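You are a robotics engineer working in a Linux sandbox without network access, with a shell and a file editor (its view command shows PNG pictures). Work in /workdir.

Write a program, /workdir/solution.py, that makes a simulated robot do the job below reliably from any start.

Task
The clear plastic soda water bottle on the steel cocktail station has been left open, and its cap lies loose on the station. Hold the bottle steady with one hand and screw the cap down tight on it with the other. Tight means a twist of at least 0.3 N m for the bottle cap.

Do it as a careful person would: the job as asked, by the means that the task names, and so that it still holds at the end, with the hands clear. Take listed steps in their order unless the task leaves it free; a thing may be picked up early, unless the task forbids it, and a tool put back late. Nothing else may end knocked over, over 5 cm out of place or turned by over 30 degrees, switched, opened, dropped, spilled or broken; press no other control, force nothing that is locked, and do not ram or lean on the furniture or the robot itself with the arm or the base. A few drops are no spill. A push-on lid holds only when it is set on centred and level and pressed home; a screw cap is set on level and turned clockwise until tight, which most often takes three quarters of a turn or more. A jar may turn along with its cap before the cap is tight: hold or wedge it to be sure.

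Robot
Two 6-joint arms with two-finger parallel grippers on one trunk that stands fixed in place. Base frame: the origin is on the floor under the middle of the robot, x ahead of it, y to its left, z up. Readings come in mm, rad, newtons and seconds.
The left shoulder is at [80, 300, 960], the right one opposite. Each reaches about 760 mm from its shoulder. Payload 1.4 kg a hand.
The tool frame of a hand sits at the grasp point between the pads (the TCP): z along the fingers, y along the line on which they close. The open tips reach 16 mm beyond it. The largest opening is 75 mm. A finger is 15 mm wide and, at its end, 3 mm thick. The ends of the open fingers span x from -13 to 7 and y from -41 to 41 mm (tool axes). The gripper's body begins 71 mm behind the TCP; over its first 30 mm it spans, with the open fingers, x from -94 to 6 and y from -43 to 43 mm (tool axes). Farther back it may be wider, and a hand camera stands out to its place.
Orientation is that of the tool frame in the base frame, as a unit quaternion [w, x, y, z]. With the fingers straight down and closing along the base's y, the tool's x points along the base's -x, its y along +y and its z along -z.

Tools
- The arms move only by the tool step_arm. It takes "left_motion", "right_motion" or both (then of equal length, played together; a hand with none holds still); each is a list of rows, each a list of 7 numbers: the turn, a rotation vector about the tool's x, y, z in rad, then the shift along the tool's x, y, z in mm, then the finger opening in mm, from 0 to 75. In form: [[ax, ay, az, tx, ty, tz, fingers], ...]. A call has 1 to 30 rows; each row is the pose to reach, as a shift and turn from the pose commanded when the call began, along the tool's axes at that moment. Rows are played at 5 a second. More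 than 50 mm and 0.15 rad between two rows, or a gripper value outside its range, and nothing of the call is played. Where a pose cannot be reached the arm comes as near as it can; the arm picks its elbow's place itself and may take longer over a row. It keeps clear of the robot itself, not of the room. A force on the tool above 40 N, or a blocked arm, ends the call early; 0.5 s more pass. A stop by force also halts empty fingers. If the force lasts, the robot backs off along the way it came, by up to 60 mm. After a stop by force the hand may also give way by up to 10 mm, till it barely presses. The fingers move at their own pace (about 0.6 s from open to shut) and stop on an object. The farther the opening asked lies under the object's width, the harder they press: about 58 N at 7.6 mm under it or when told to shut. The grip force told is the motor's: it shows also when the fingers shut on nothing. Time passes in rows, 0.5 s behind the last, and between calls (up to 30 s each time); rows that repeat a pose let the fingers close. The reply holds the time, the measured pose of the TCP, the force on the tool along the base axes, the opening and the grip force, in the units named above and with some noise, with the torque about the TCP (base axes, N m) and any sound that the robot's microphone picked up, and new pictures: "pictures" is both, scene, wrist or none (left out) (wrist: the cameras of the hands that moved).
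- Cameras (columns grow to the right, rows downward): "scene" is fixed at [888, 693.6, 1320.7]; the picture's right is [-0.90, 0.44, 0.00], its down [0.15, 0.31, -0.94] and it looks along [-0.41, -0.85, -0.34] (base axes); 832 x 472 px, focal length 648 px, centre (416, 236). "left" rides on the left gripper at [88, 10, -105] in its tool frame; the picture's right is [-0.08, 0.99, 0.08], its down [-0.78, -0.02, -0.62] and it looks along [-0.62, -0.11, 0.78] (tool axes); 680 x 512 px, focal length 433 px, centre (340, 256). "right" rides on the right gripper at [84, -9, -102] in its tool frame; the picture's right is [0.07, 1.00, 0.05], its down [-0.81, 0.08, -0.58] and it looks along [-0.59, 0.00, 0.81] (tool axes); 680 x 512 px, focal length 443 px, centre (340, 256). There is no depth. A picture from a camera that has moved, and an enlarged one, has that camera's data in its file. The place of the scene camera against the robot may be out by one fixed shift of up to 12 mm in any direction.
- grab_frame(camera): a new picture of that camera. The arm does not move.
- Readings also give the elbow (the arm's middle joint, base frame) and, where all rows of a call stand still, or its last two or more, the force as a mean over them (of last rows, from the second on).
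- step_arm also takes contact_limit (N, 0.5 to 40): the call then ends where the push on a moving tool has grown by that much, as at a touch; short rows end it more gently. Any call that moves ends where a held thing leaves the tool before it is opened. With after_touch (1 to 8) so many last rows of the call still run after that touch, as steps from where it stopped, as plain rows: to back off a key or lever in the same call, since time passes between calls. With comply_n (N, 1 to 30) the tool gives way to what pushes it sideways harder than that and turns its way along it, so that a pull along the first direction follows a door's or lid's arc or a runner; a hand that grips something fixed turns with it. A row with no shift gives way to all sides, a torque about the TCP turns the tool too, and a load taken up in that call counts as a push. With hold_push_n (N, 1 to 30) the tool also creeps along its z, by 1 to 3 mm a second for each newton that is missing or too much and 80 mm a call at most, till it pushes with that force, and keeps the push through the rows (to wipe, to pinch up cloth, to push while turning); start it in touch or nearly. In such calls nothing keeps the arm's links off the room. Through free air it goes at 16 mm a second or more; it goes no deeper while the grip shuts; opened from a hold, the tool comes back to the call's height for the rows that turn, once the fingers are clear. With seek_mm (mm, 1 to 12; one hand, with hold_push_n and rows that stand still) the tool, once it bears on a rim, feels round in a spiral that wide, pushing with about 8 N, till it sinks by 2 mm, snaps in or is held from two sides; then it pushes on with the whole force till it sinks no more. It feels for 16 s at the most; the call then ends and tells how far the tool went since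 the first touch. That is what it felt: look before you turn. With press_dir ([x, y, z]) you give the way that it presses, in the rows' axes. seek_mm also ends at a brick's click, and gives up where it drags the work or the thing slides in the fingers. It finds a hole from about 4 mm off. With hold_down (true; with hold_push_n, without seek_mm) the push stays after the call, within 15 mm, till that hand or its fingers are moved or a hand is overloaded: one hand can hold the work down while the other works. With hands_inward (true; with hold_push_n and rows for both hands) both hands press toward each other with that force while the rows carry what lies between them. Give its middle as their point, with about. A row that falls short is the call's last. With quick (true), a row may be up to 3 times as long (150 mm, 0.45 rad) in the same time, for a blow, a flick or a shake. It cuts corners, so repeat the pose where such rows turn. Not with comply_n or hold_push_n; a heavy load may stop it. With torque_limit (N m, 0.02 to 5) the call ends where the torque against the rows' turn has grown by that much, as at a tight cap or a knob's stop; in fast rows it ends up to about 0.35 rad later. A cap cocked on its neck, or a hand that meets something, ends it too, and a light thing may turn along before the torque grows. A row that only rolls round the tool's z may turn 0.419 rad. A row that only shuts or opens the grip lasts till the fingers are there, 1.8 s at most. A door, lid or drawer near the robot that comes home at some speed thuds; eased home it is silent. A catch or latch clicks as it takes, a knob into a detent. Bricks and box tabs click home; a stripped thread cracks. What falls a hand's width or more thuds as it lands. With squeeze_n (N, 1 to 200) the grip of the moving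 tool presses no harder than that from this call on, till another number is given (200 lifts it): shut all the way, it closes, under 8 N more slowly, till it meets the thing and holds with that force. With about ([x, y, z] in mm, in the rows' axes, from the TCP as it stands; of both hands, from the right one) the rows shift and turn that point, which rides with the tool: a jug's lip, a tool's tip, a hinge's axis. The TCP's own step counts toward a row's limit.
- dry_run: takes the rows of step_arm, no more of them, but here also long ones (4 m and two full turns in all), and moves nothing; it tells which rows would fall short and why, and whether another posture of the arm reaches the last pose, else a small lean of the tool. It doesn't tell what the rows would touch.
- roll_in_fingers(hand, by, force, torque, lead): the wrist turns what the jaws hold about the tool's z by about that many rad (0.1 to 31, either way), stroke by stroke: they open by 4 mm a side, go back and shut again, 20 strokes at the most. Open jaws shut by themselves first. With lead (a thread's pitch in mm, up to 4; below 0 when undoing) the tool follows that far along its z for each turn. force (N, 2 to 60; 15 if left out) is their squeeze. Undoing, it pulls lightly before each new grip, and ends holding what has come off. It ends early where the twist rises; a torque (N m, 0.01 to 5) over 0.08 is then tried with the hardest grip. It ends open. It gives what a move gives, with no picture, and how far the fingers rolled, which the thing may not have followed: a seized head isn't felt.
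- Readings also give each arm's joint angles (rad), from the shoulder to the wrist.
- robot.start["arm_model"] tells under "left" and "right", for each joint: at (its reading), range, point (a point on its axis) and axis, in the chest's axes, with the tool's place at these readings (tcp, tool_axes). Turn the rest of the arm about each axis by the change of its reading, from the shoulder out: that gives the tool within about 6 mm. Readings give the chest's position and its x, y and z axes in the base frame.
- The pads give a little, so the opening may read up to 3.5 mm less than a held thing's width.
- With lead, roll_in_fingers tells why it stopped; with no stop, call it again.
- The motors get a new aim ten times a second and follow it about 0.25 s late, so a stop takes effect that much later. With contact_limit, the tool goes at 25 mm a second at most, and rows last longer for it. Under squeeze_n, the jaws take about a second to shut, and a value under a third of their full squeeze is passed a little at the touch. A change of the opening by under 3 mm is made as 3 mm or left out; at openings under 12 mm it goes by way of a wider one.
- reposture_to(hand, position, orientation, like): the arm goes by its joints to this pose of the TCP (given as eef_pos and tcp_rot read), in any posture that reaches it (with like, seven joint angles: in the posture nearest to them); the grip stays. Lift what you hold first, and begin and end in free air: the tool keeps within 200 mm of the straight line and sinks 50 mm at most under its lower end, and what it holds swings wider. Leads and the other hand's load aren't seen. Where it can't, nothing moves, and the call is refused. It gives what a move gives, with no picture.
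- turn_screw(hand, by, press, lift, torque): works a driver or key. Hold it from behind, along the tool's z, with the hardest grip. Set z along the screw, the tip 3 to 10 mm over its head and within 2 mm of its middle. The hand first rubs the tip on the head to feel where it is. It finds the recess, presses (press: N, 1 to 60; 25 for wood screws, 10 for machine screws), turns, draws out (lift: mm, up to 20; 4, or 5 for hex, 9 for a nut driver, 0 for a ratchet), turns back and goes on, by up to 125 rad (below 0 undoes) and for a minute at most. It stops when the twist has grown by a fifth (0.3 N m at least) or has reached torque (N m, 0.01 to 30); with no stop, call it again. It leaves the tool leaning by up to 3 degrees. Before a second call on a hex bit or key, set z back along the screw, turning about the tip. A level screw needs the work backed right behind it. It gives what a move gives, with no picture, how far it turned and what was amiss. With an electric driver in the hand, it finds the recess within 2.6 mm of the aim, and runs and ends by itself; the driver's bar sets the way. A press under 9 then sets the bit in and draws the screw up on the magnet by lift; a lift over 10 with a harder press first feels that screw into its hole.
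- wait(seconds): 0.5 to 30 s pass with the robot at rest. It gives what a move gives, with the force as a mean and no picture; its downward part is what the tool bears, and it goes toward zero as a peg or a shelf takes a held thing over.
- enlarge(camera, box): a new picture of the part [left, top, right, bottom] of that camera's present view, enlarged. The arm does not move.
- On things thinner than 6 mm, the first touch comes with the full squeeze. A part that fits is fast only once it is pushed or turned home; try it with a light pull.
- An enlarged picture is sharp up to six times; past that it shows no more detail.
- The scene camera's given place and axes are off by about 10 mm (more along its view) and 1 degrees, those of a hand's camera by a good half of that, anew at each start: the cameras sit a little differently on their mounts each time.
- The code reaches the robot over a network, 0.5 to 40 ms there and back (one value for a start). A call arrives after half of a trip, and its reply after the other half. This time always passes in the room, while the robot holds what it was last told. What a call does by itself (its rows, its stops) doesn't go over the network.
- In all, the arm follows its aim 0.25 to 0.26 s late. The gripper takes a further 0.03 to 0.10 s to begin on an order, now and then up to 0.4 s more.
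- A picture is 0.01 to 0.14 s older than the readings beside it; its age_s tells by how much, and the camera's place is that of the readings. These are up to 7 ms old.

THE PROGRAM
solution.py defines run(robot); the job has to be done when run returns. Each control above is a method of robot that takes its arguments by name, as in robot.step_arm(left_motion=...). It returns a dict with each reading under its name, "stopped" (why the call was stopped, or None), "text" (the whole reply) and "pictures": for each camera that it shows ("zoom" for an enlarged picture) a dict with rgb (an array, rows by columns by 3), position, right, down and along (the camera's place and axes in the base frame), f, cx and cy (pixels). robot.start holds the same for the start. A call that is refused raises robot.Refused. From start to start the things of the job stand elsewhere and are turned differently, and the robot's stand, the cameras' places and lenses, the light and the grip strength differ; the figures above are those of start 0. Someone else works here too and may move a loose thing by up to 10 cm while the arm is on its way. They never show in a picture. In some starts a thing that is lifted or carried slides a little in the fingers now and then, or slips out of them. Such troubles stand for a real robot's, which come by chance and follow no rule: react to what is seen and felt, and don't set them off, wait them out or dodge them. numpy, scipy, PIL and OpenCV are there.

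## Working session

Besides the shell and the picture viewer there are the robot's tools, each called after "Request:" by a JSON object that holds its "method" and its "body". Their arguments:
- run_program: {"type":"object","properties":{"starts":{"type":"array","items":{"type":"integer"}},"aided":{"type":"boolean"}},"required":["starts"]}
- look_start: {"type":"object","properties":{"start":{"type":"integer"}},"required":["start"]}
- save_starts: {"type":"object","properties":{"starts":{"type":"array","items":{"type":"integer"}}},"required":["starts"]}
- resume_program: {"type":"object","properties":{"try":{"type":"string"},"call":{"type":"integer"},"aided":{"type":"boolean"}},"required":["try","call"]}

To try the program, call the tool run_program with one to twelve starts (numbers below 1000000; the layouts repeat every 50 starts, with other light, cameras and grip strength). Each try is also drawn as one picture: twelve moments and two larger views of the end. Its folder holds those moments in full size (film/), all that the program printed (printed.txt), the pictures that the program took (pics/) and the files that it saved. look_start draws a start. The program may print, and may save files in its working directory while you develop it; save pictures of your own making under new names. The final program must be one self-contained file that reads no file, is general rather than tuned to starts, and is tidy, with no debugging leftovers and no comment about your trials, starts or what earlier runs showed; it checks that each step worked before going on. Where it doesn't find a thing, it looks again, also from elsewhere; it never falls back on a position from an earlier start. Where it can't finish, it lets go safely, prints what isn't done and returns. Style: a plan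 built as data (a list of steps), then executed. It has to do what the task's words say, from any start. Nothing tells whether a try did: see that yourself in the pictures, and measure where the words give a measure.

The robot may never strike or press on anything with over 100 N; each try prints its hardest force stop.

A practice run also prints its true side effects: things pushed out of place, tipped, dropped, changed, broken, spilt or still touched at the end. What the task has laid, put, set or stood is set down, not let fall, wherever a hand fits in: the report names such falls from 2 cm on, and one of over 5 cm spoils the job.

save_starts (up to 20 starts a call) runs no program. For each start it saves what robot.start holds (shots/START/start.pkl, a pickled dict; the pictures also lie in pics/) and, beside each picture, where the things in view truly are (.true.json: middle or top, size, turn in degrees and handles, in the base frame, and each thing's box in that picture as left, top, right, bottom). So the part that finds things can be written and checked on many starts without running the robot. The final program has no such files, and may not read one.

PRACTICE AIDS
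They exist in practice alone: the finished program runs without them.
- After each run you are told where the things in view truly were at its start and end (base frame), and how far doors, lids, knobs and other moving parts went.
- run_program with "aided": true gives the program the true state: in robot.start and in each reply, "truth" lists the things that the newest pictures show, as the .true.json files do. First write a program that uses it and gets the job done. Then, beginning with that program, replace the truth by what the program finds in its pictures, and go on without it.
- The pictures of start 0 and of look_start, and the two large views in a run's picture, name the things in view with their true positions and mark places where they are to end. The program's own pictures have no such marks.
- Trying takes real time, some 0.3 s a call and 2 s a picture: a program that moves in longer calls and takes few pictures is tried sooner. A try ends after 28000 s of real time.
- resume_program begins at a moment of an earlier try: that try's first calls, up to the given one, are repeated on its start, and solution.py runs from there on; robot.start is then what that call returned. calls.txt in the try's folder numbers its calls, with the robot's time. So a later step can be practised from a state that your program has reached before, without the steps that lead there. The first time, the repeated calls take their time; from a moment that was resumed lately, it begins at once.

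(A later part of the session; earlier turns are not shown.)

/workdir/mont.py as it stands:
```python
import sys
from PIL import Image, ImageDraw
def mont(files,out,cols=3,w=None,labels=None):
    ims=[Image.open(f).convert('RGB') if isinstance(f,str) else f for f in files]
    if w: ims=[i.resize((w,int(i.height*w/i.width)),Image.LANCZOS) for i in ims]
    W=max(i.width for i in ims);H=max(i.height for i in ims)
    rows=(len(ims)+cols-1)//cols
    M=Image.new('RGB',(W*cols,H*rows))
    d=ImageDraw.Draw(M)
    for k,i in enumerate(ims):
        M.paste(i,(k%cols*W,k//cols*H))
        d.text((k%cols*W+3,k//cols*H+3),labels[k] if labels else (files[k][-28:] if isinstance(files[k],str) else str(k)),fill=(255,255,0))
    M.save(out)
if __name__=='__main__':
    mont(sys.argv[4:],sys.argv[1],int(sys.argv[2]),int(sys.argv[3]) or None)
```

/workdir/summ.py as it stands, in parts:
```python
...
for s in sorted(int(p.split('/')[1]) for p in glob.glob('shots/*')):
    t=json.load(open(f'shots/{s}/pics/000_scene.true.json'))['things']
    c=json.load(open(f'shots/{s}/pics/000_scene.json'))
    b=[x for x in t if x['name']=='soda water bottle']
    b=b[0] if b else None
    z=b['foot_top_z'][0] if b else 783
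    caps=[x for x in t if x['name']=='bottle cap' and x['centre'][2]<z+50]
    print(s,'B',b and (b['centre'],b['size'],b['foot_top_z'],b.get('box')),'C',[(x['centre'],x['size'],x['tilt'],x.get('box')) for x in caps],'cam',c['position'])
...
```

View /tmp/m1.png

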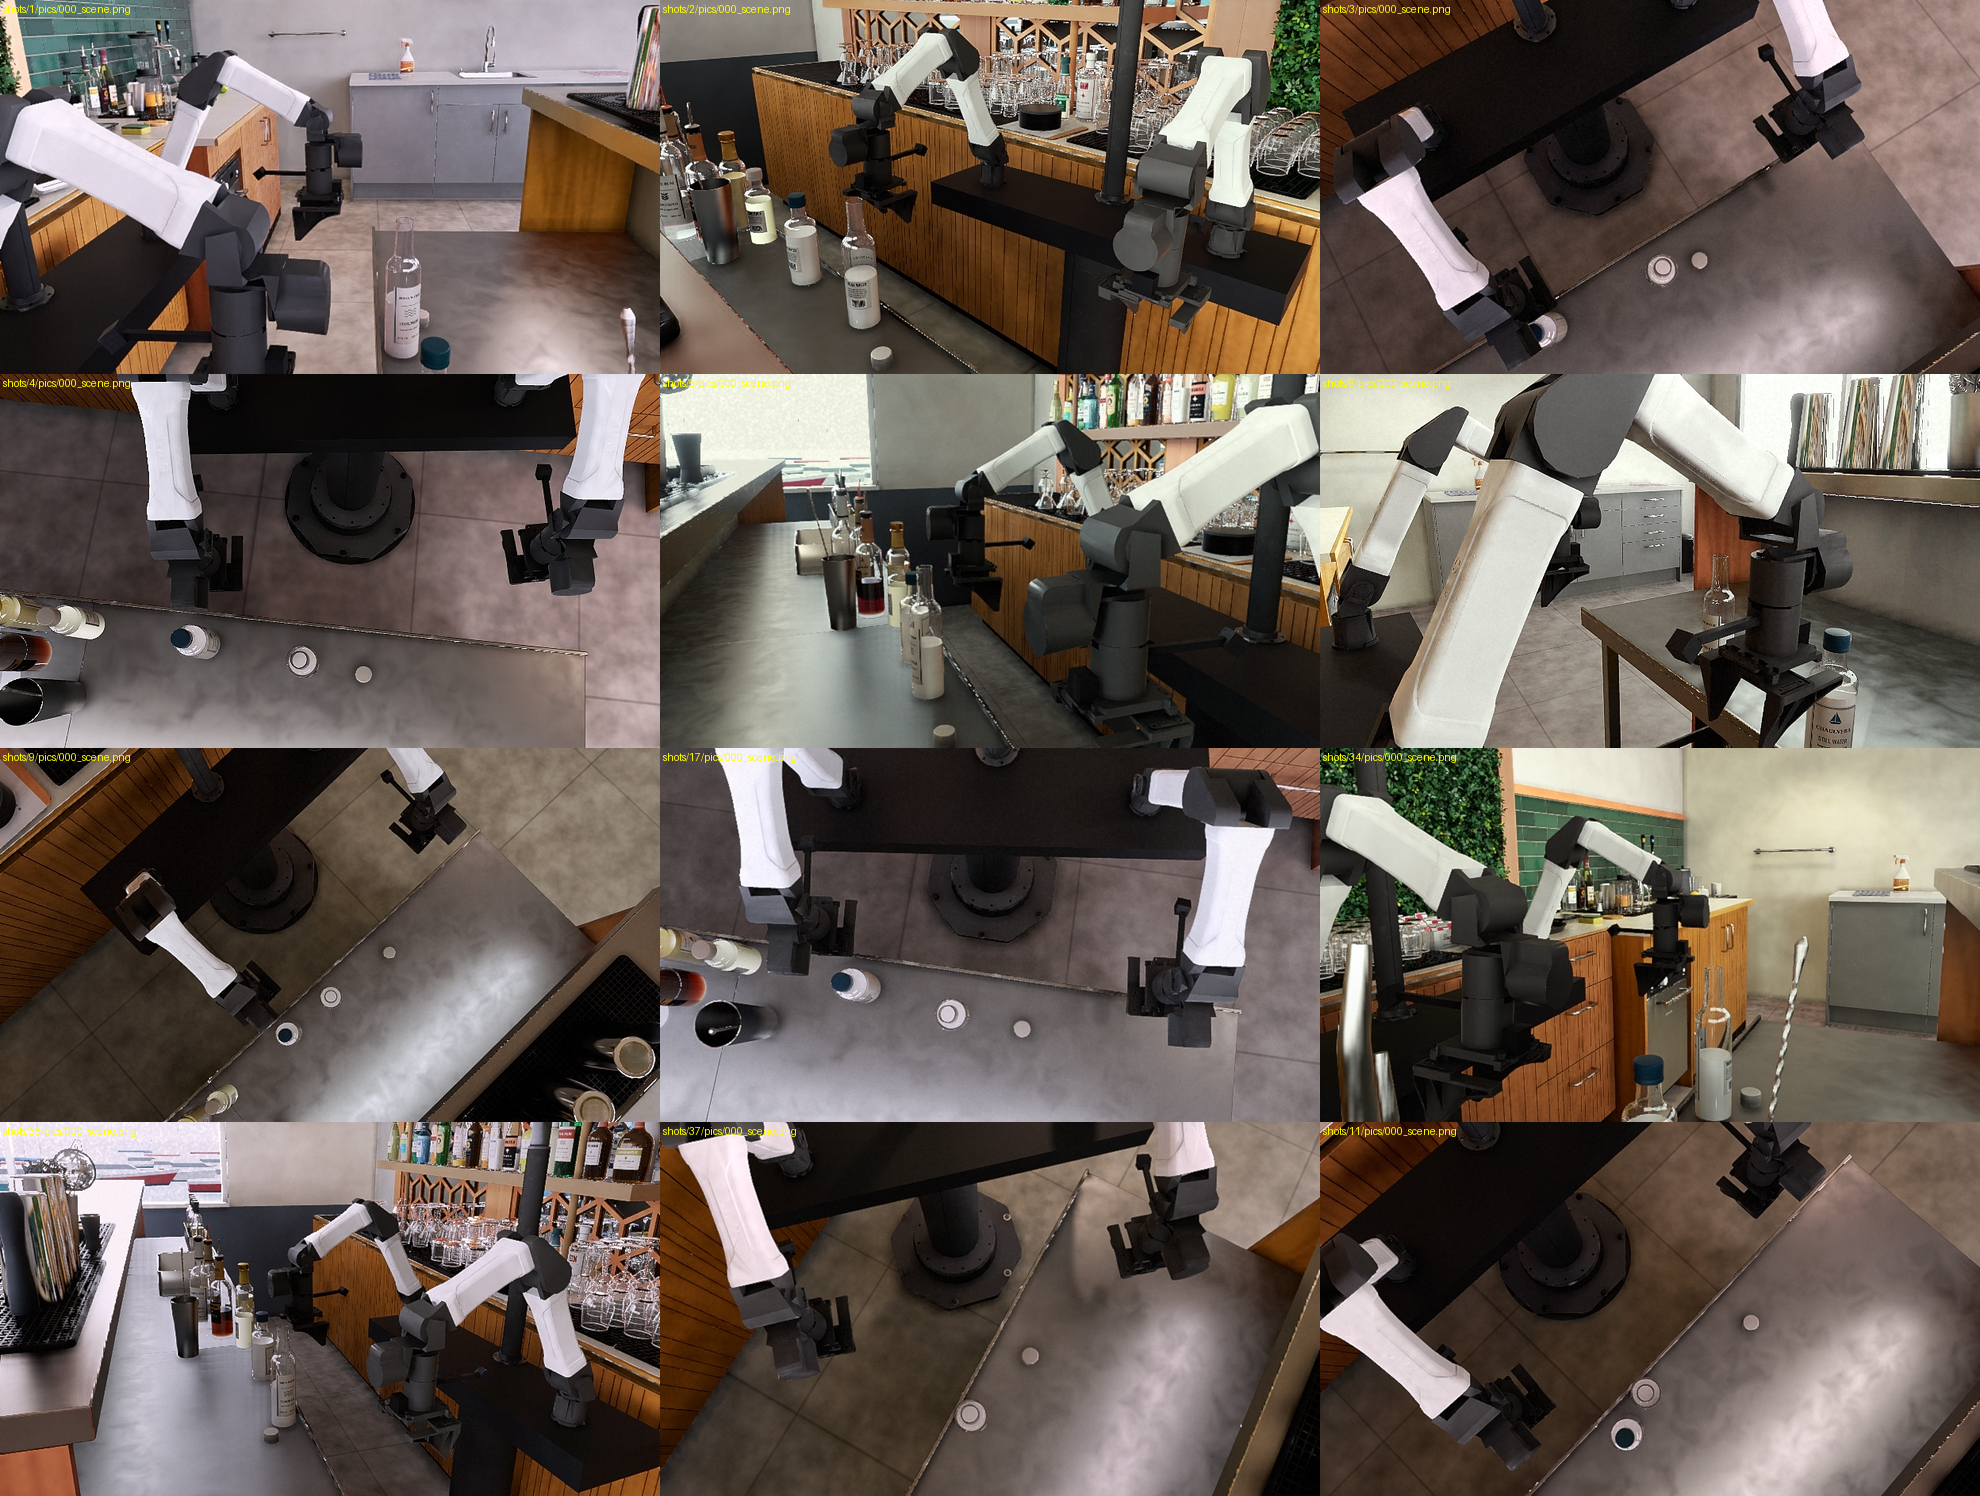

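```bash
cd /workdir; pip list 2>/dev/null | head -40; cat > kin.py <<'E'
import numpy as np, pickle
from scipy.spatial.transform import Rotation as Rot
from scipy.optimize import least_squares
def rv(v): return Rot.from_rotvec(v).as_matrix()
class Kin:
    def __init__(s,start,side):
        m=start['arm_model'][side]; s.at=np.array(m['at']); s.rng=np.array(m['range'])
        s.pt=np.array(m['point'])+np.array(start['chest position']); s.ax=np.array(m['axis'],float)
        s.p0=np.array(m['tcp'])+np.array(start['chest position']); s.R0=np.array(m['tool_axes']).T
        s.idx=[0,1,3,4,5,6]
    def fk(s,q,full=False):
        R=np.eye(3); t=np.zeros(3); P=[];A=[]
        for i in s.idx:
            P.append(R@s.pt[i]+t);A.append(R@s.ax[i])
            Ri=rv(s.ax[i]*(q[i]-s.at[i])); t=R@(s.pt[i]-Ri@s.pt[i])+t; R=R@Ri
        if full: return R@s.p0+t,R@s.R0,np.array(P),np.array(A)
        return R@s.p0+t,R@s.R0
    def ik(s,p,R,q0=None):
        q=(s.at if q0 is None else np.array(q0)).copy()
        lo=s.rng[:,0].copy();lo[3]=0.26
        for it in range(100):
            pp,RR,P,A=s.fk(q,True)
            e=np.r_[p-pp,300*Rot.from_matrix(R@RR.T).as_rotvec()]
            if np.linalg.norm(e)<0.05: break
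            J=np.r_[np.cross(A,pp-P).T,300*A.T]
            dq=np.linalg.solve(J.T@J+100*np.eye(6),J.T@e)
            dq*=min(1,0.3/np.abs(dq).max())
            q[s.idx]+=dq; q=np.clip(q,lo,s.rng[:,1])
        return q,np.linalg.norm(e)
def tool(head,tilt):
    return rv([0,0,head])@rv([0,-tilt,0])@np.diag([-1.,1,-1])
E
cat > reach.py <<'E'
from kin import *
import json
for s in range(40):
    st=pickle.load(open(f'shots/{s}/start.pkl','rb'))
    t=json.load(open(f'shots/{s}/pics/000_scene.true.json'))['things']
    b=[x for x in t if x['name']=='soda water bottle'][0]; z=b['foot_top_z'][0]
    c=[x for x in t if x['name']=='bottle cap' and x['centre'][2]<z+50][0]
    w=[x for x in t if x['name']=='still water bottle'][0]
    out=f"{s:2d} "
    for side,y in(('left',300),('right',-300)):
        K=Kin(st,side)
        for nm,p in(('cap',np.array(c['centre'])+[0,0,3]),('neck',np.r_[b['centre'][:2],b['foot_top_z'][1]+22])):
            h=np.arctan2(p[1]-y,p[0]-60); d=np.hypot(p[1]-y,p[0]-60)
            mt=next((a for a in range(0,111,3) if K.ik(p,tool(h,np.radians(a)))[1]<1),-1)
            out+=f"{side[0]} {nm} d={d:.0f} t={mt:3d} | "
    print(out, 'b-c %.0f b-w %.0f'%(np.linalg.norm(np.subtract(b['centre'],c['centre'])[:2]),np.linalg.norm(np.subtract(b['centre'],w['centre'])[:2])), st['left_eef_pos'],st['right_eef_pos'])
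E
python3 reach.py
```

```text
 0 l cap d=631 t= 36 | l neck d=726 t= 78 | r cap d=722 t= 60 | r neck d=662 t= 60 |  b-c 178 b-w 155 [396.3, 298.1, 886.1] [397.7, -301.8, 884.4]
 1 l cap d=627 t= 36 | l neck d=629 t= 54 | r cap d=711 t= 57 | r neck d=640 t= 57 |  b-c 89 b-w 252 [396.9, 300.5, 886.9] [398.2, -299.6, 885.5]
 2 l cap d=692 t= 51 | l neck d=711 t= 72 | r cap d=660 t= 42 | r neck d=571 t= 42 |  b-c 125 b-w 207 [397.5, 300.7, 885.5] [397.1, -300.7, 884.6]
 3 l cap d=565 t= 21 | l neck d=592 t= 48 | r cap d=596 t= 27 | r neck d=538 t= 36 |  b-c 83 b-w 239 [397.4, 301.0, 885.0] [397.0, -297.9, 885.7]
 4 l cap d=658 t= 42 | l neck d=702 t= 69 | r cap d=643 t= 39 | r neck d=578 t= 42 |  b-c 117 b-w 207 [390.5, 297.7, 883.7] [397.3, -299.7, 884.1]
 5 l cap d=573 t= 21 | l neck d=656 t= 60 | r cap d=630 t= 36 | r neck d=550 t= 39 |  b-c 164 b-w 158 [397.7, 303.2, 885.1] [397.0, -302.6, 884.3]
 6 l cap d=630 t= 36 | l neck d=646 t= 57 | r cap d=659 t= 42 | r neck d=607 t= 48 |  b-c 75 b-w 267 [398.3, 299.5, 885.6] [397.4, -300.9, 884.7]
 7 l cap d=626 t= 33 | l neck d=690 t= 69 | r cap d=718 t= 60 | r neck d=634 t= 54 |  b-c 166 b-w 178 [397.2, 302.1, 885.9] [398.7, -300.5, 884.5]
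 8 l cap d=526 t= 12 | l neck d=595 t= 48 | r cap d=617 t= 33 | r neck d=494 t= 27 |  b-c 181 b-w 139 [396.6, 301.3, 885.6] [307.0, -300.3, 884.6]
 9 l cap d=618 t= 33 | l neck d=708 t= 72 | r cap d=647 t= 39 | r neck d=547 t= 36 |  b-c 200 b-w 139 [398.1, 297.0, 885.2] [399.5, -299.2, 884.4]
10 l cap d=637 t= 36 | l neck d=678 t= 63 | r cap d=745 t= 72 | r neck d=623 t= 51 |  b-c 188 b-w 156 [397.4, 298.3, 885.5] [397.4, -299.0, 884.0]
11 l cap d=587 t= 24 | l neck d=666 t= 63 | r cap d=711 t= 57 | r neck d=550 t= 39 |  b-c 256 b-w 83 [396.5, 302.9, 885.4] [396.4, -302.9, 884.3]
12 l cap d=639 t= 39 | l neck d=717 t= 75 | r cap d=666 t= 45 | r neck d=589 t= 45 |  b-c 168 b-w 172 [396.9, 297.6, 885.5] [397.1, -300.0, 884.5]
13 l cap d=632 t= 36 | l neck d=666 t= 60 | r cap d=684 t= 48 | r neck d=618 t= 51 |  b-c 109 b-w 229 [397.7, 302.5, 885.6] [397.1, -300.9, 884.3]
14 l cap d=633 t= 36 | l neck d=653 t= 60 | r cap d=668 t= 45 | r neck d=615 t= 51 |  b-c 80 b-w 246 [393.5, 301.9, 891.2] [395.7, -303.3, 884.3]
15 l cap d=626 t= 33 | l neck d=694 t= 69 | r cap d=622 t= 33 | r neck d=593 t= 45 |  b-c 105 b-w 251 [397.9, 299.2, 885.1] [397.0, -302.3, 883.9]
16 l cap d=567 t= 21 | l neck d=705 t= 72 | r cap d=683 t= 48 | r neck d=605 t= 48 |  b-c 232 b-w 108 [400.0, 299.3, 901.5] [397.2, -303.2, 884.6]
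17 l cap d=517 t=  9 | l neck d=571 t= 42 | r cap d=585 t= 24 | r neck d=492 t= 27 |  b-c 135 b-w 190 [397.1, 299.6, 885.1] [305.9, -302.6, 884.3]
18 l cap d=645 t= 39 | l neck d=738 t= 81 | r cap d=712 t= 57 | r neck d=636 t= 54 |  b-c 192 b-w 132 [399.6, 300.3, 885.4] [396.2, -300.8, 884.6]
19 l cap d=597 t= 27 | l neck d=659 t= 60 | r cap d=747 t= 72 | r neck d=672 t= 63 |  b-c 154 b-w 188 [398.1, 300.5, 886.2] [397.8, -302.8, 884.6]
20 l cap d=609 t= 30 | l neck d=659 t= 60 | r cap d=672 t= 45 | r neck d=596 t= 48 |  b-c 134 b-w 195 [397.7, 297.4, 885.8] [397.4, -297.0, 884.3]
21 l cap d=697 t= 54 | l neck d=701 t= 69 | r cap d=688 t= 51 | r neck d=607 t= 48 |  b-c 105 b-w 213 [396.9, 300.2, 885.0] [398.6, -297.8, 884.1]
22 l cap d=662 t= 42 | l neck d=669 t= 63 | r cap d=730 t= 63 | r neck d=598 t= 48 |  b-c 169 b-w 169 [398.1, 300.6, 884.8] [397.0, -297.6, 884.1]
23 l cap d=674 t= 48 | l neck d=764 t= 93 | r cap d=702 t= 54 | r neck d=581 t= 45 |  b-c 242 b-w 101 [393.4, 302.2, 887.4] [397.3, -299.9, 884.1]
24 l cap d=566 t= 21 | l neck d=626 t= 54 | r cap d=640 t= 39 | r neck d=540 t= 36 |  b-c 160 b-w 186 [396.7, 300.7, 885.2] [396.8, -297.7, 884.1]
25 l cap d=618 t= 33 | l neck d=633 t= 54 | r cap d=727 t= 63 | r neck d=647 t= 57 |  b-c 110 b-w 214 [397.9, 299.7, 885.8] [394.7, -299.7, 885.2]
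26 l cap d=589 t= 24 | l neck d=594 t= 45 | r cap d=620 t= 33 | r neck d=549 t= 36 |  b-c 84 b-w 232 [397.1, 301.1, 884.6] [397.7, -302.5, 884.0]
27 l cap d=626 t= 33 | l neck d=686 t= 66 | r cap d=675 t= 48 | r neck d=551 t= 39 |  b-c 198 b-w 136 [397.5, 296.8, 884.6] [397.4, -300.6, 883.0]
28 l cap d=577 t= 24 | l neck d=690 t= 69 | r cap d=713 t= 57 | r neck d=601 t= 48 |  b-c 242 b-w 88 [396.2, 299.5, 884.5] [396.5, -300.9, 884.0]
29 l cap d=654 t= 42 | l neck d=736 t= 81 | r cap d=684 t= 48 | r neck d=535 t= 36 |  b-c 255 b-w 100 [393.4, 299.2, 892.2] [397.4, -303.3, 884.4]
30 l cap d=627 t= 33 | l neck d=754 t= 87 | r cap d=671 t= 45 | r neck d=586 t= 45 |  b-c 236 b-w 95 [397.8, 298.2, 884.8] [399.1, -300.5, 884.3]
31 l cap d=586 t= 24 | l neck d=674 t= 63 | r cap d=755 t= 78 | r neck d=638 t= 54 |  b-c 228 b-w 114 [396.0, 300.6, 885.7] [398.0, -303.4, 884.5]
32 l cap d=643 t= 39 | l neck d=706 t= 72 | r cap d=714 t= 57 | r neck d=667 t= 63 |  b-c 125 b-w 202 [396.9, 303.0, 886.1] [398.9, -299.7, 884.6]
33 l cap d=646 t= 39 | l neck d=715 t= 72 | r cap d=691 t= 51 | r neck d=594 t= 45 |  b-c 184 b-w 146 [399.2, 297.6, 885.3] [397.2, -301.9, 884.4]
34 l cap d=675 t= 48 | l neck d=656 t= 57 | r cap d=712 t= 57 | r neck d=644 t= 57 |  b-c 73 b-w 255 [398.3, 303.3, 884.8] [398.0, -301.1, 883.9]
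35 l cap d=632 t= 36 | l neck d=678 t= 63 | r cap d=665 t= 45 | r neck d=633 t= 54 |  b-c 85 b-w 258 [397.9, 302.7, 886.2] [397.8, -303.1, 884.5]
36 l cap d=634 t= 36 | l neck d=621 t= 54 | r cap d=674 t= 48 | r neck d=603 t= 48 |  b-c 77 b-w 251 [397.9, 301.5, 884.8] [398.2, -298.1, 874.9]
37 l cap d=548 t= 15 | l neck d=692 t= 69 | r cap d=611 t= 30 | r neck d=623 t= 54 |  b-c 163 b-w 188 [392.7, 300.8, 889.4] [396.1, -297.3, 883.9]
38 l cap d=636 t= 36 | l neck d=712 t= 75 | r cap d=670 t= 45 | r neck d=556 t= 39 |  b-c 206 b-w 106 [397.5, 299.8, 885.7] [397.8, -302.1, 884.4]
39 l cap d=655 t= 42 | l neck d=697 t= 69 | r cap d=700 t= 54 | r neck d=663 t= 60 |  b-c 89 b-w 238 [394.9, 302.6, 892.4] [395.8, -303.2, 884.2]
```

```bash
cd /workdir; mkdir -p dev; cat > dev/base.py <<'E'
import numpy as np, pickle, cv2
from scipy.spatial.transform import Rotation as Rot
np.set_printoptions(precision=1,suppress=True,linewidth=200)
def rv(v): return Rot.from_rotvec(np.asarray(v,float)).as_matrix()
def vr(R): return Rot.from_matrix(R).as_rotvec()
def tool(head,tilt): return rv([0,0,head])@rv([0,-tilt,0])@np.diag([-1.,1,-1])
D=np.radians
def pose(r,side):
    w,x,y,z=r[side+'_tcp_rot']
    return np.array(r[side+'_eef_pos'],float),Rot.from_quat([x,y,z,w]).as_matrix()
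class Rig:
    def __init__(s,robot):
        s.robot=robot; s.last=robot.start; s.log=[('start',robot.start)]
        s.cmd={h:pose(s.last,h) for h in('left','right')}
        s.grip={h:(75 if s.last[h+'_grip_force']<3 else 0) for h in('left','right')}
    def rows(s,h,p,R,g,n):
        p0,R0=s.cmd[h]; w=vr(R0.T@R); t=R0.T@(p-p0)
        return [[*(w*k/n),*(t*k/n),g] for k in range(1,n+1)]
    def move(s,goals,tag='',mm=30,rad=0.12,rest=1,**kw):
        n=1
        for h,(p,R,g) in goals.items():
            p0,R0=s.cmd[h]
            n=max(n,int(np.ceil(np.linalg.norm(p-p0)/mm)),int(np.ceil(np.linalg.norm(vr(R0.T@R))/rad)))
        n=min(n,30-rest)
        a={}
        for h,(p,R,g) in goals.items():
            if g is not None: s.grip[h]=g
            r=s.rows(h,np.asarray(p,float),R,s.grip[h],n); a[h+'_motion']=[[float(x) for x in q] for q in r+[r[-1]]*rest]
            s.cmd[h]=(np.asarray(p,float),R)
        return s.note(tag,s.robot.step_arm(**a,**kw),goals)
    def note(s,tag,r,hs=()):
        s.log.append((tag,r))
        if 'left_eef_pos' in r: s.last=r
        for h in hs:
            p,R=pose(r,h)
            print(f"{tag:10s} {h[0]} t={r['clock']:.1f} p={p} dp={p-s.cmd[h][0]} dR={np.degrees(vr(R@s.cmd[h][1].T))} F={np.array(r[h+'_contact_force'])} T={r[h+'_ft_torque']} o={r[h+'_opening']} g={r[h+'_grip_force']} stop={r['stopped']}")
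        return r
    def go(s,h,p,R,g=None,tag='',fix=1,**kw):
        p=np.asarray(p,float)
        pics=kw.pop('pictures',None)
        r=s.move({h:(p,R,g)},tag,**kw)
        for i in range(fix):
            pm,Rm=pose(s.last,h); pc,Rc=s.cmd[h]
            r=s.move({h:(pc+p-pm,R@Rm.T@Rc,None)},tag+'+')
        return r
    def grab(s,cam,tag=''):
        r=s.robot.grab_frame(camera=cam); s.log.append((tag,r)); return r
    def zoom(s,cam,box,tag=''):
        r=s.robot.enlarge(camera=cam,box=[int(b) for b in box]); s.log.append((tag,r)); return r
    def save(s): pickle.dump(s.log,open('log.pkl','wb'))
def proj(c,P):
    d=np.asarray(P,float)-c['position']; z=d@c['along']
    return np.stack([c['cx']+c['f']*(d@c['right'])/z,c['cy']+c['f']*(d@c['down'])/z],-1)
def things(r):
    t=r['truth']; t=t['things'] if isinstance(t,dict) else t
    return t
BASE={'left':np.array([60,300.]),'right':np.array([60,-300.])}
def heading(h,p): d=np.asarray(p[:2])-BASE[h]; return np.arctan2(d[1],d[0])
E
cat > dev/e1.py <<'E'
def run(robot):
    g=Rig(robot)
    try:
        t=things(robot.start)
        b=[x for x in t if x['name']=='soda water bottle'][0]; z=b['foot_top_z'][0]
        c=[x for x in t if x['name']=='bottle cap' and x['centre'][2]<z+50][0]
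        print(b,c)
        r=g.move({'left':(np.array([400,170,1000.]),tool(D(-35),D(35)),75),'right':(np.array([380,-230,1000.]),tool(D(30),D(35)),75)},'look',pictures='both')
        print(r['text']); print(r.keys())
        r=g.grab('left'); print(r['text'],r.keys())
        r=g.zoom('left',[200,100,400,250]); print(r['text'],r.keys(),{k:v for k,v in r['pictures']['zoom'].items() if k!='rgb'},r['pictures']['zoom']['rgb'].shape)
        r=g.move({'left':(np.array([480,120,930.]),tool(D(-30),D(90)),75),'right':(np.array([480,-170,930.]),tool(D(20),D(90)),75)},'level',pictures='both')
        r=g.move({'left':(np.array([480,120,930.]),tool(D(-30),D(90)),36),'right':(np.array([480,-170,930.]),tool(D(20),D(90)),0)},'shut',pictures='both',rest=4)
        r=g.move({'left':(np.array([420,100,1000.]),tool(D(-100),D(50)),75),'right':(np.array([480,-170,930.]),tool(D(20),D(90)),75)},'see',pictures='both')
        r=robot.dry_run(left_motion=[[0,0,0,0,0,100,75],[0,0,0,0,0,600,75]]); print(r)
    finally: g.save()
E
cat dev/base.py dev/e1.py > solution.py
```

```text
(no output)
```

Request:
{"method": "run_program", "body": {"starts": [0], "aided": true}}

```text
start 0: the program ran to its end; ended at 10 s after 7 calls; force stops 0; side effects: none; picture: runs/003_start0/film.png
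truly, at the start (base frame, mm): soda water bottle middle [682.0, -74.0, 901.0], turned -1.0 degrees; still water bottle middle [653.0, -226.0, 875.0], turned -111.0 degrees; bottle cap middle [653.0, -226.0, 960.0], turned -111.0 degrees; lime juice bottle middle [672.0, -451.0, 871.0], turned -83.0 degrees; bottle cap middle [672.0, -451.0, 950.0], turned -83.0 degrees; bottle cap middle [659.0, 103.0, 794.0], turned 140.0 degrees; sugar syrup bottle middle [671.0, -572.0, 904.0], turned -46.0 degrees; bottle cap middle [671.0, -572.0, 1017.0], turned -46.0 degrees; whisky bottle middle [746.0, -566.0, 913.0], turned 89.0 degrees
truly, at the end (base frame, mm): soda water bottle middle [682.0, -74.0, 901.0], turned -1.0 degrees; bottle cap middle [653.0, -226.0, 960.0], turned -111.0 degrees; still water bottle middle [653.0, -226.0, 875.0], turned -111.0 degrees; bottle cap middle [659.0, 103.0, 794.0], turned 140.0 degrees; bottle cap middle [672.0, -451.0, 950.0], turned -83.0 degrees; lime juice bottle middle [672.0, -451.0, 871.0], turned -83.0 degrees; sugar syrup bottle middle [671.0, -572.0, 904.0], turned -46.0 degrees; bar spoon middle [854.0, -412.0, 959.0], turned -144.0 degrees; bottle cap middle [671.0, -572.0, 1017.0], turned -46.0 degrees
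 dR=[ 0.2 -0.6  0. ] F=[0.7 0.7 2.5] T=[0.08, 0.07, -0.03] o=75.0 g=0.0 stop=None
level      r t=4.9 p=[ 482.5 -170.9  933.8] dp=[ 2.5 -0.9  3.8] dR=[-0.2 -0.2  0.1] F=[ 0.1 -0.6  2.5] T=[-0.06, 0.01, -0.02] o=75.0 g=0.1 stop=None
shut       l t=6.9 p=[481.5 121.1 935.4] dp=[1.5 1.1 5.4] dR=[ 0.2 -0.4  0.1] F=[0.1 0.4 2.6] T=[0.05, 0.08, -0.05] o=35.9 g=0.1 stop=None
shut       r t=6.9 p=[ 482.5 -170.6  933.7] dp=[ 2.5 -0.6  3.7] dR=[-0.2 -0.3  0.1] F=[ 0.4 -1.4  2. ] T=[-0.04, 0.05, 0.05] o=0.0 g=39.8 stop=None
see        l t=10.0 p=[ 419.   102.2 1001.8] dp=[-1.   2.2  1.8] dR=[-0.6  0.1  0.3] F=[-5.6  0.6 -2.6] T=[-0.06, 0.03, 0.0] o=75.0 g=0.0 stop=None
see        r t=10.0 p=[ 482.7 -170.6  934.2] dp=[ 2.7 -0.6  4.2] dR=[-0.  -0.4  0.1] F=[ 0.5 -0.4  2.3] T=[-0.01, 0.02, -0.03] o=75.0 g=0.2 stop=None
{'stopped': None, 'text': 'left hand would fall short: row 2 (row 2: the arm would meet the other arm; short by 276.0 mm and 0.0 rad; no clear posture reaches the last pose from here)', 'left hand would fall short': 'row 2 (row 2: the arm would meet the other arm; short by 276.0 mm and 0.0 rad; no clear posture reaches the last pose from here)', 'truth': [{'name': 'soda water bottle', 'centre': [682.0, -74.0, 901.0], 'size': [56.0, 56.0, 235.0], 'yaw': -1.0, 'tilt': 0, 'foot_top_z': [783.0, 1019.0]}, {'name': 'bottle cap', 'centre': [653.0, -226.0, 960.0], 'size': [38.0, 38.0, 22.0], 'yaw': -111.0, 'tilt': 0, 'foot_top_z': [949.0, 971.0]}, {'name': 'still water bottle', 'centre': [653.0, -226.0, 875.0], 'size': [60.0, 60.0, 184.0], 'yaw': -111.0, 'tilt': 0, 'foot_top_z': [783.0, 967.0]}, {'name': 'bottle cap', 'centre': [659.0, 103.0, 794.0], 'size': [38.0, 38.0, 22.0], 'yaw': 140.0, 'tilt': 0, 'foot_top_z': [783.0, 805.0]}, {'name': 'bottle cap', 'centre': [672.0, -451.0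, 950.0], 'size': [38.0, 38.0, 22.0], 'yaw': -83.0, 'tilt': 0, 'foot_top_z': [939.0, 961.0]}, {'name': 'lime juice bottle', 'centre': [672.0, -451.0, 871.0], 'size': [56.0, 56.0, 174.0], 'yaw': -83.0, 'tilt': 0, 'foot_top_z': [783.0, 958.0]}, {'name': 'sugar syrup bottle', 'centre': [671.0, -572.0, 904.0], 'size': [60.0, 60.0, 241.0], 'yaw': -46.0, 'tilt': 0, 'foot_top_z': [783.0, 1024.0]}, {'name': 'bar spoon', 'centre': [854.0, -412.0, 959.0], 'size': [23.0, 9.0, 356.0], 'yaw': -144.0, 'tilt': 16, 'foot_top_z': [786.0, 1132.0]}, {'name': 'bottle cap', 'centre': [671.0, -572.0, 1017.0], 'size': [38.0, 38.0, 22.0], 'yaw': -46.0, 'tilt': 0, 'foot_top_z': [1006.0, 1028.0]}], 'pictures': {}}
```

```bash
cd /workdir; ls -R runs/003_start0; cut -c1-600 runs/003_start0/printed.txt | head -50; cat runs/003_start0/calls.txt | cut -c1-200; python3 mont.py /tmp/m1.png 3 660 $(ls runs/003_start0/pics/*.png | grep -v 000_)
```

```text
runs/003_start0:
calls.txt
film
film.png
log.pkl
pics
printed.txt
solution.py

runs/003_start0/film:
00_0s.png
01_0s.png
02_2s.png
03_2s.png
04_5s.png
05_5s.png
06_7s.png
07_7s.png
08_10s.png
09_10s.png
10_10s.png
11_10s.png

runs/003_start0/pics:
000_left.json
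000_left.png
000_right.json
000_right.png
000_scene.json
000_scene.png
001_left.json
001_left.png
001_right.json
001_right.png
001_scene.json
001_scene.png
002_left.json
002_left.png
003_zoom.json
003_zoom.png
004_left.json
004_left.png
004_right.json
004_right.png
004_scene.json
004_scene.png
005_left.json
005_left.png
005_right.json
005_right.png
005_scene.json
005_scene.png
006_left.json
006_left.png
006_right.json
006_right.png
006_scene.json
006_scene.png
{'name': 'soda water bottle', 'centre': [682.0, -74.0, 901.0], 'size': [56.0, 56.0, 235.0], 'yaw': -1.0, 'tilt': 0, 'foot_top_z': [783.0, 1019.0]} {'name': 'bottle cap', 'centre': [659.0, 103.0, 794.0], 'size': [38.0, 38.0, 22.0], 'yaw': 140.0, 'tilt': 0, 'foot_top_z': [783.0, 805.0]}
look       l t=2.4 p=[401.4 172.4 998.5] dp=[ 1.4  2.4 -1.5] dR=[0.3 0.6 0.6] F=[ 2.3 -0.2 -0.1] T=[0.03, 0.01, 0.06] o=75.0 g=0.0 stop=None
look       r t=2.4 p=[ 380.1 -233.2 1000.2] dp=[ 0.1 -3.2  0.2] dR=[-0.2  0.7 -0.7] F=[ 3.4 -0.6  1.3] T=[-0.06, 0.07, -0.02] o=75.0 g=0.1 stop=None
clock: 2.4
left_eef_pos: [401.4, 172.4, 998.5]
left_tcp_rot: [0.282, 0.282, 0.913, -0.088]
left_contact_force: [2.3, -0.2, -0.1]
left_ft_torque: [0.03, 0.01, 0.06]
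left_opening: 75.0
left_grip_force: 0.0
left_joint angles: [0.312, -0.012, 0.0, 1.829, 0.745, 1.41, -0.237]
left_elbow: [76.2, 295.0, 1224.0]
right_eef_pos: [380.1, -233.2, 1000.2]
right_tcp_rot: [0.285, -0.241, 0.925, 0.076]
right_contact_force: [3.4, -0.6, 1.3]
right_ft_torque: [-0.06, 0.07, -0.02]
right_opening: 75.0
right_grip_force: 0.1
right_joint angles: [0.141, -0.147, 0.0, 1.943, 0.78, 1.363, -0.309]
right_elbow: [41.2, -303.0, 1221.0]
left joints allow a turn about the tool's z of: [1.745, -2.443]
right joints allow a turn about the tool's z of: [2.443, -1.745]
chest position: [-0.1, 0.0, 960.0]
chest axes: [[1.0, 0.0, 0.0], [0.0, 1.0, 0.0], [0.0, 0.0, 1.0]]
dict_keys(['stopped', 'text', 'clock', 'left_eef_pos', 'left_tcp_rot', 'left_contact_force', 'left_ft_torque', 'left_opening', 'left_grip_force', 'left_joint angles', 'left_elbow', 'right_eef_pos', 'right_tcp_rot', 'right_contact_force', 'right_ft_torque', 'right_opening', 'right_grip_force', 'right_joint angles', 'right_elbow', "left joints allow a turn about the tool's z of", "right joints allow a turn about the tool's z of", 'chest position', 'chest axes', 'truth', 'pictures'])
taken dict_keys(['stopped', 'text', 'taken', 'truth', 'pictures'])
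3.40 times; it has an f, cx and cy of its own dict_keys(['stopped', 'text', '3.40 times; it has an f, cx and cy of its own', 'truth', 'pictures']) {'position': array([ 298.5,  255.5, 1035.5]), 'right': array([ 0.7,  0.8, -0. ]), 'down': array([ 0.2, -0.2,  1. ]), 'along': array([ 0.7, -0.6, -0.3]), 'f': 1473.6, 'cx': 476.0, 'cy': 531.4, 'age_s': 0.043} (512, 680, 3)
level      l t=4.9 p=[482.1 120.9 936.1] dp=[2.1 0.9 6.1] dR=[ 0.2 -0.6  0. ] F=[0.7 0.7 2.5] T=[0.08, 0.07, -0.03] o=75.0 g=0.0 stop=None
level      r t=4.9 p=[ 482.5 -170.9  933.8] dp=[ 2.5 -0.9  3.8] dR=[-0.2 -0.2  0.1] F=[ 0.1 -0.6  2.5] T=[-0.06, 0.01, -0.02] o=75.0 g=0.1 stop=None
shut       l t=6.9 p=[481.5 121.1 935.4] dp=[1.5 1.1 5.4] dR=[ 0.2 -0.4  0.1] F=[0.1 0.4 2.6] T=[0.05, 0.08, -0.05] o=35.9 g=0.1 stop=None
shut       r t=6.9 p=[ 482.5 -170.6  933.7] dp=[ 2.5 -0.6  3.7] dR=[-0.2 -0.3  0.1] F=[ 0.4 -1.4  2. ] T=[-0.04, 0.05, 0.05] o=0.0 g=39.8 stop=None
see        l t=10.0 p=[ 419.   102.2 1001.8] dp=[-1.   2.2  1.8] dR=[-0.6  0.1  0.3] F=[-5.6  0.6 -2.6] T=[-0.06, 0.03, 0.0] o=75.0 g=0.0 stop=None
see        r t=10.0 p=[ 482.7 -170.6  934.2] dp=[ 2.7 -0.6  4.2] dR=[-0.  -0.4  0.1] F=[ 0.5 -0.4  2.3] T=[-0.01, 0.02, -0.03] o=75.0 g=0.2 stop=None
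{'stopped': None, 'text': 'left hand would fall short: row 2 (row 2: the arm would meet the other arm; short by 276.0 mm and 0.0 rad; no clear posture reaches the last pose from here)', 'left hand would fall short': 'row 2 (row 2: the arm would meet the other arm; short by 276.0 mm and 0.0 rad; no clear posture reaches the last pose from here)', 'truth': [{'name': 'soda water bottle', 'centre': [682.0, -74.0, 901.0], 'size': [56.0, 56.0, 235.0], 'yaw': -1.0, 'tilt': 0, 'foot_top_z': [783.0, 1019.0]}, {'name': 'bottle cap', 'centre': [653.0, -226.0, 960.0], 'size': [38.0, 38.0, 22.0], 'yaw': -1
1 2.4 s step_arm
2 2.4 s grab_frame
3 2.4 s enlarge
4 4.9 s step_arm
5 6.9 s step_arm
6 10.0 s step_arm
7 10.0 s dry_run
```

View /tmp/m1.png

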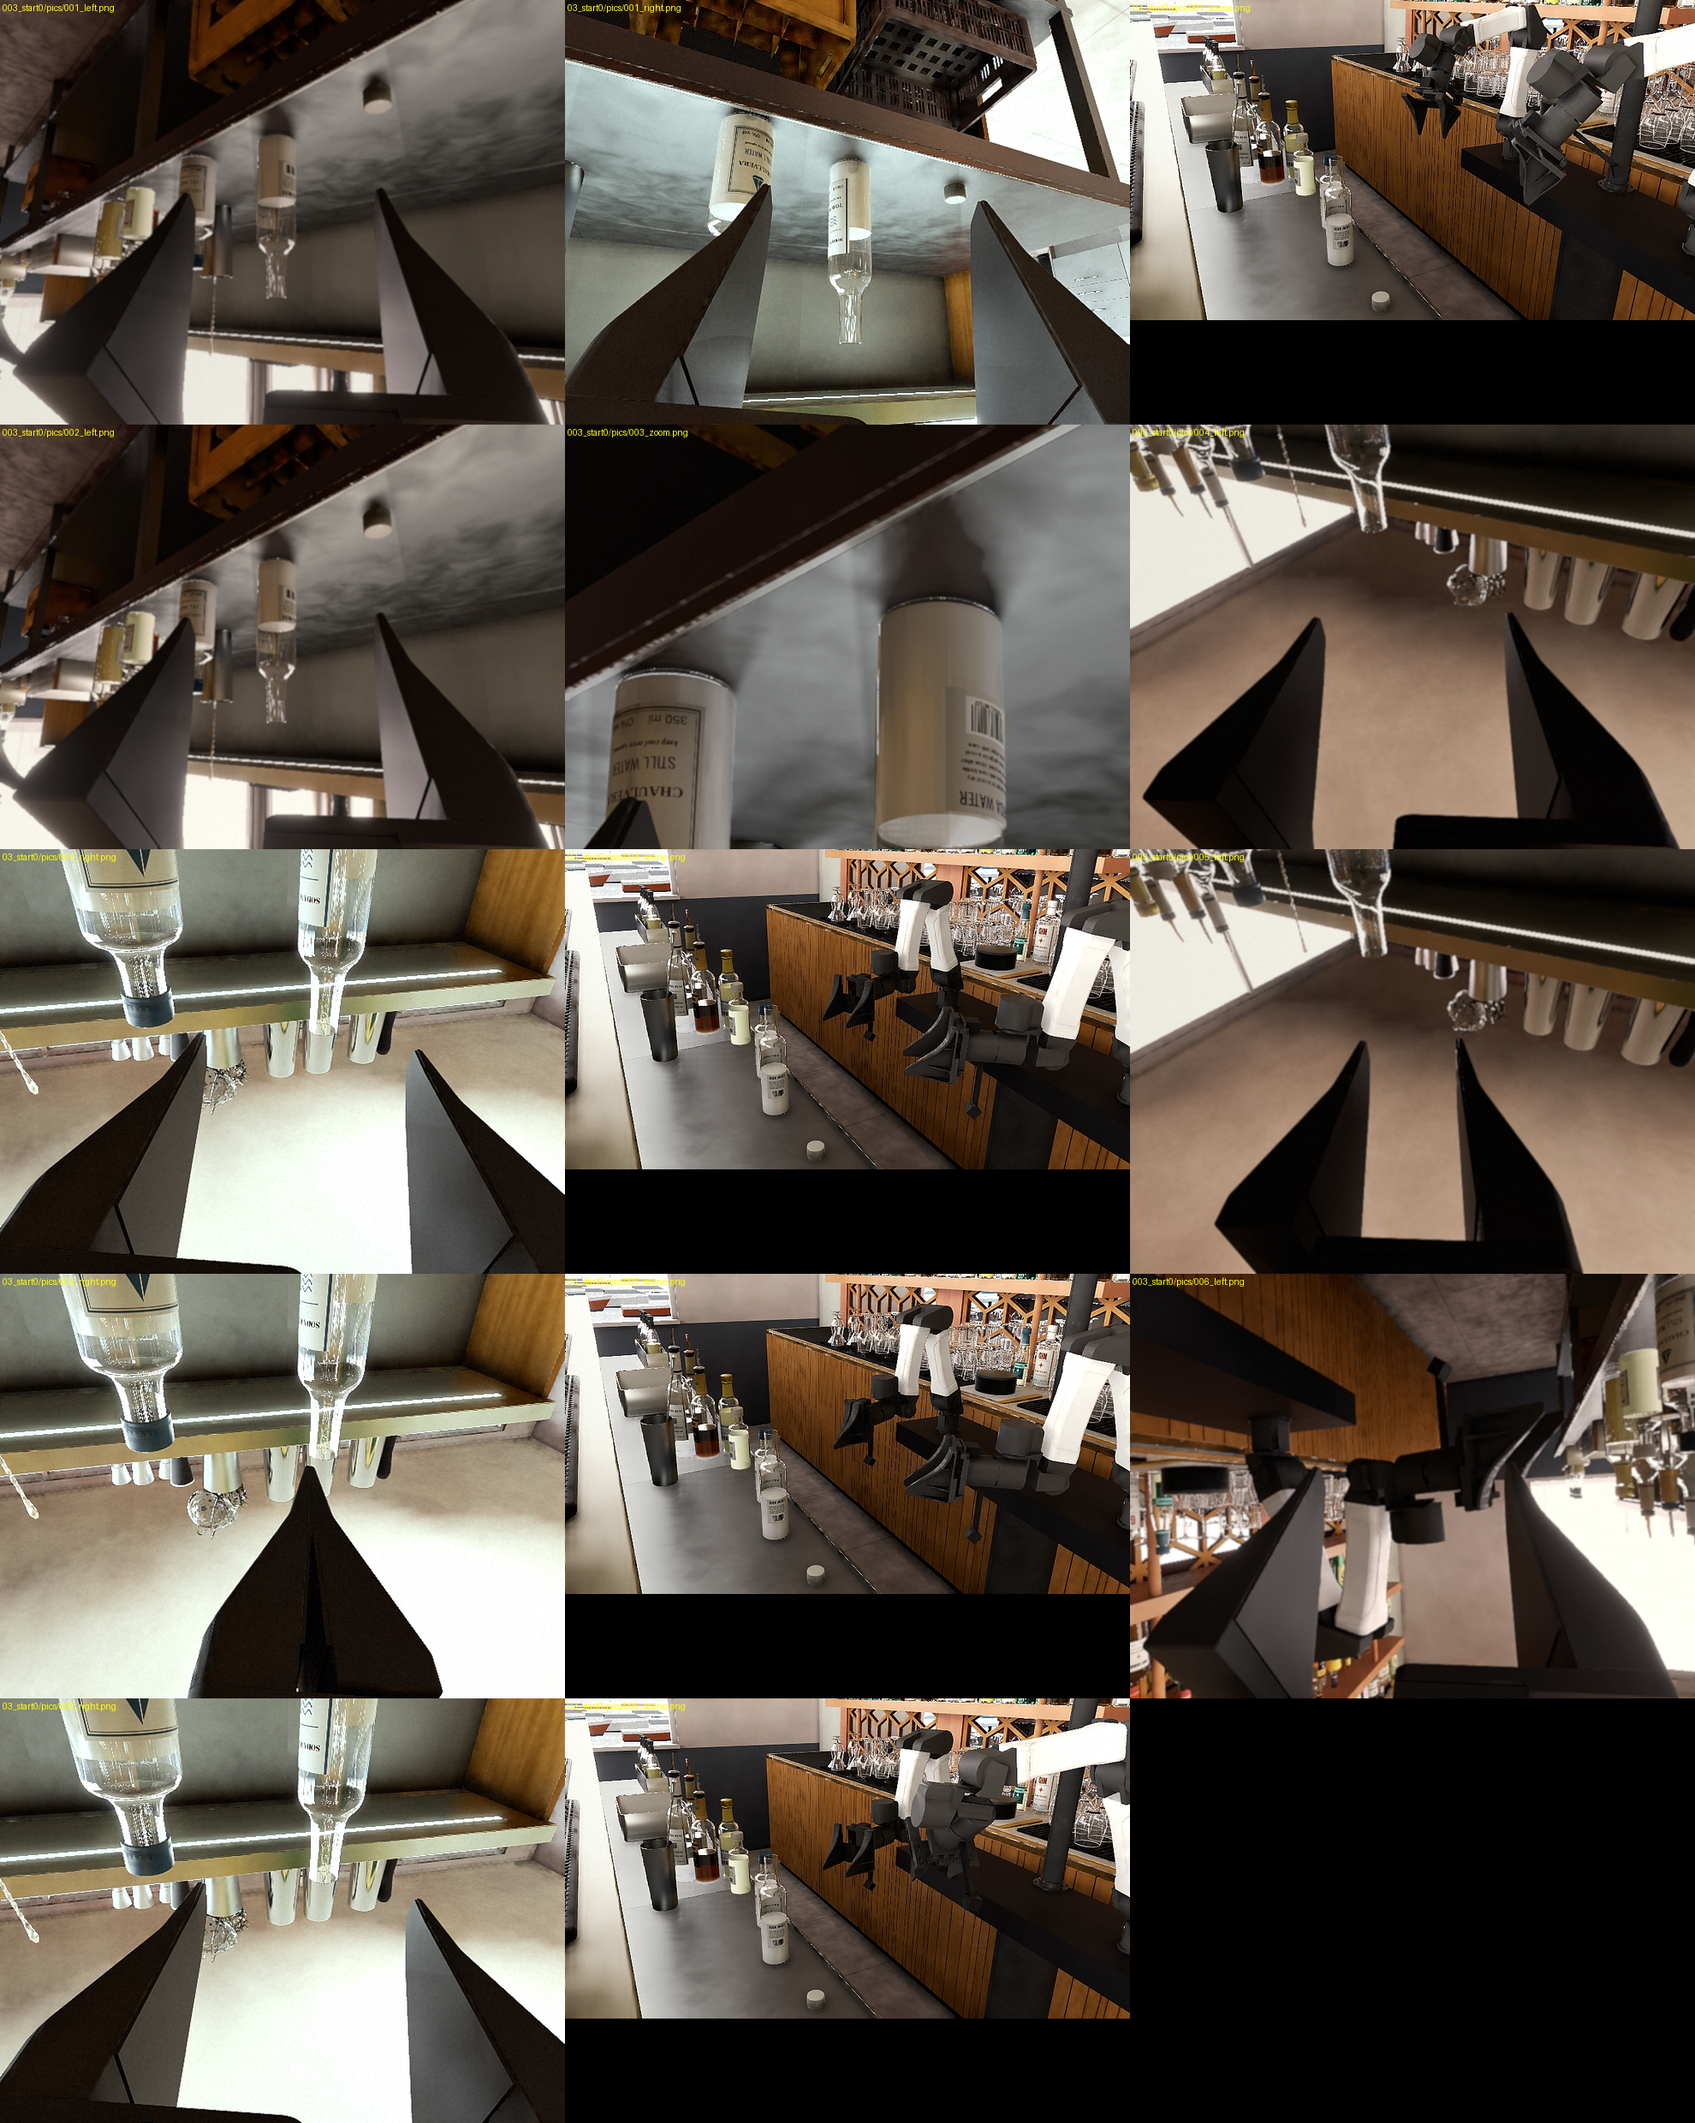

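```bash
cd /workdir; cat > an1.py <<'E'
import sys; sys.path.insert(0,'dev')
from base import *
from PIL import Image
from mont import mont
L=pickle.load(open('runs/003_start0/log.pkl','rb'))
print([ (x['name'],x.get('box')) for x in L[1][1]['truth']]); print(L[2][1]['truth'][:2]); print(L[1][1]['pictures']['left'].keys())
ims=[]
for k,cam in((1,'left'),(1,'right')):
    c=L[k][1]['pictures'][cam]; im=c['rgb'].copy()
    for x in L[0][1]['truth']:
        a=np.linspace(0,6.283,40)
        for z in x['foot_top_z']:
            P=np.c_[x['centre'][0]+x['size'][0]/2*np.cos(a),x['centre'][1]+x['size'][0]/2*np.sin(a),a*0+z]
            cv2.polylines(im,[proj(c,P).astype(np.int32)],True,(0,255,0),1)
    ims.append(Image.fromarray(im[::-1,::-1]))
mont(ims,'/tmp/m1.png',2)
E
python3 an1.py
```

```text
[('soda water bottle', None), ('bottle cap', None), ('still water bottle', None), ('bottle cap', None), ('bottle cap', None), ('lime juice bottle', None), ('bottle cap', None)]
[{'name': 'soda water bottle', 'centre': [682.0, -74.0, 901.0], 'size': [56.0, 56.0, 235.0], 'yaw': -1.0, 'tilt': 0, 'foot_top_z': [783.0, 1019.0]}, {'name': 'bottle cap', 'centre': [653.0, -226.0, 960.0], 'size': [38.0, 38.0, 22.0], 'yaw': -111.0, 'tilt': 0, 'foot_top_z': [949.0, 971.0]}]
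dict_keys(['position', 'right', 'down', 'along', 'f', 'cx', 'cy', 'age_s', 'rgb'])
```

View /tmp/m1.png

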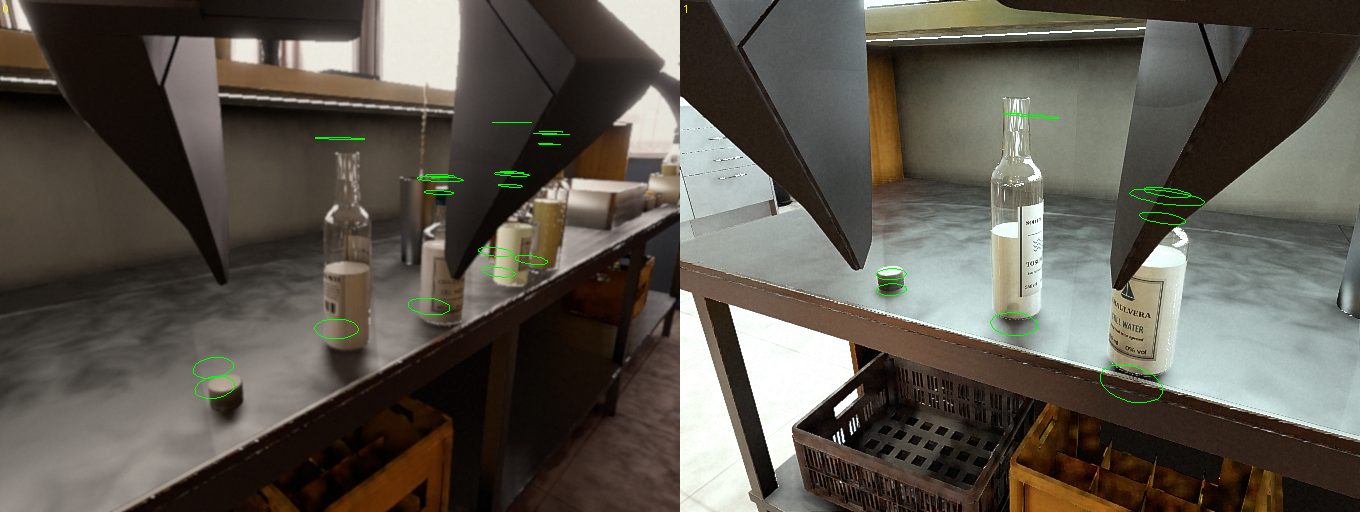

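```bash
cd /workdir; cat > an2.py <<'E'
import sys,json; sys.path.insert(0,'dev')
from base import *
from PIL import Image
from mont import mont
ims=[]
for s in [3,4,9,10,11,14,16,17,21,22,23,29,30,37,38,39]:
    c=pickle.load(open(f'shots/{s}/start.pkl','rb'))['pictures']['scene']
    t=json.load(open(f'shots/{s}/pics/000_scene.true.json'))['things']
    z=[x for x in t if x['name']=='soda water bottle'][0]['foot_top_z'][0]
    cap=[x for x in t if x['name']=='bottle cap' and x['centre'][2]<z+50][0]
    b=cap['box']; off=np.array([(b[0]+b[2])/2,(b[1]+b[3])/2])-proj(c,cap['centre'])
    Y,X=np.meshgrid(np.arange(400,-400,-2.),np.arange(880,380,-2.))
    uv=(proj(c,np.stack([X,Y,X*0+z],-1))+off).astype(np.float32)
    im=cv2.remap(c['rgb'],uv[...,0],uv[...,1],cv2.INTER_LINEAR)
    for x in range(400,880,100): im[(880-x)//2,::6]=(0,255,0)
    for y in range(-300,400,100): im[::6,(400-y)//2]=(0,255,0)
    ims.append((s,Image.fromarray(im)))
mont([i for s,i in ims],'/tmp/m1.png',4,labels=[str(s) for s,i in ims])
E
python3 an2.py
```

```text
(no output)
```

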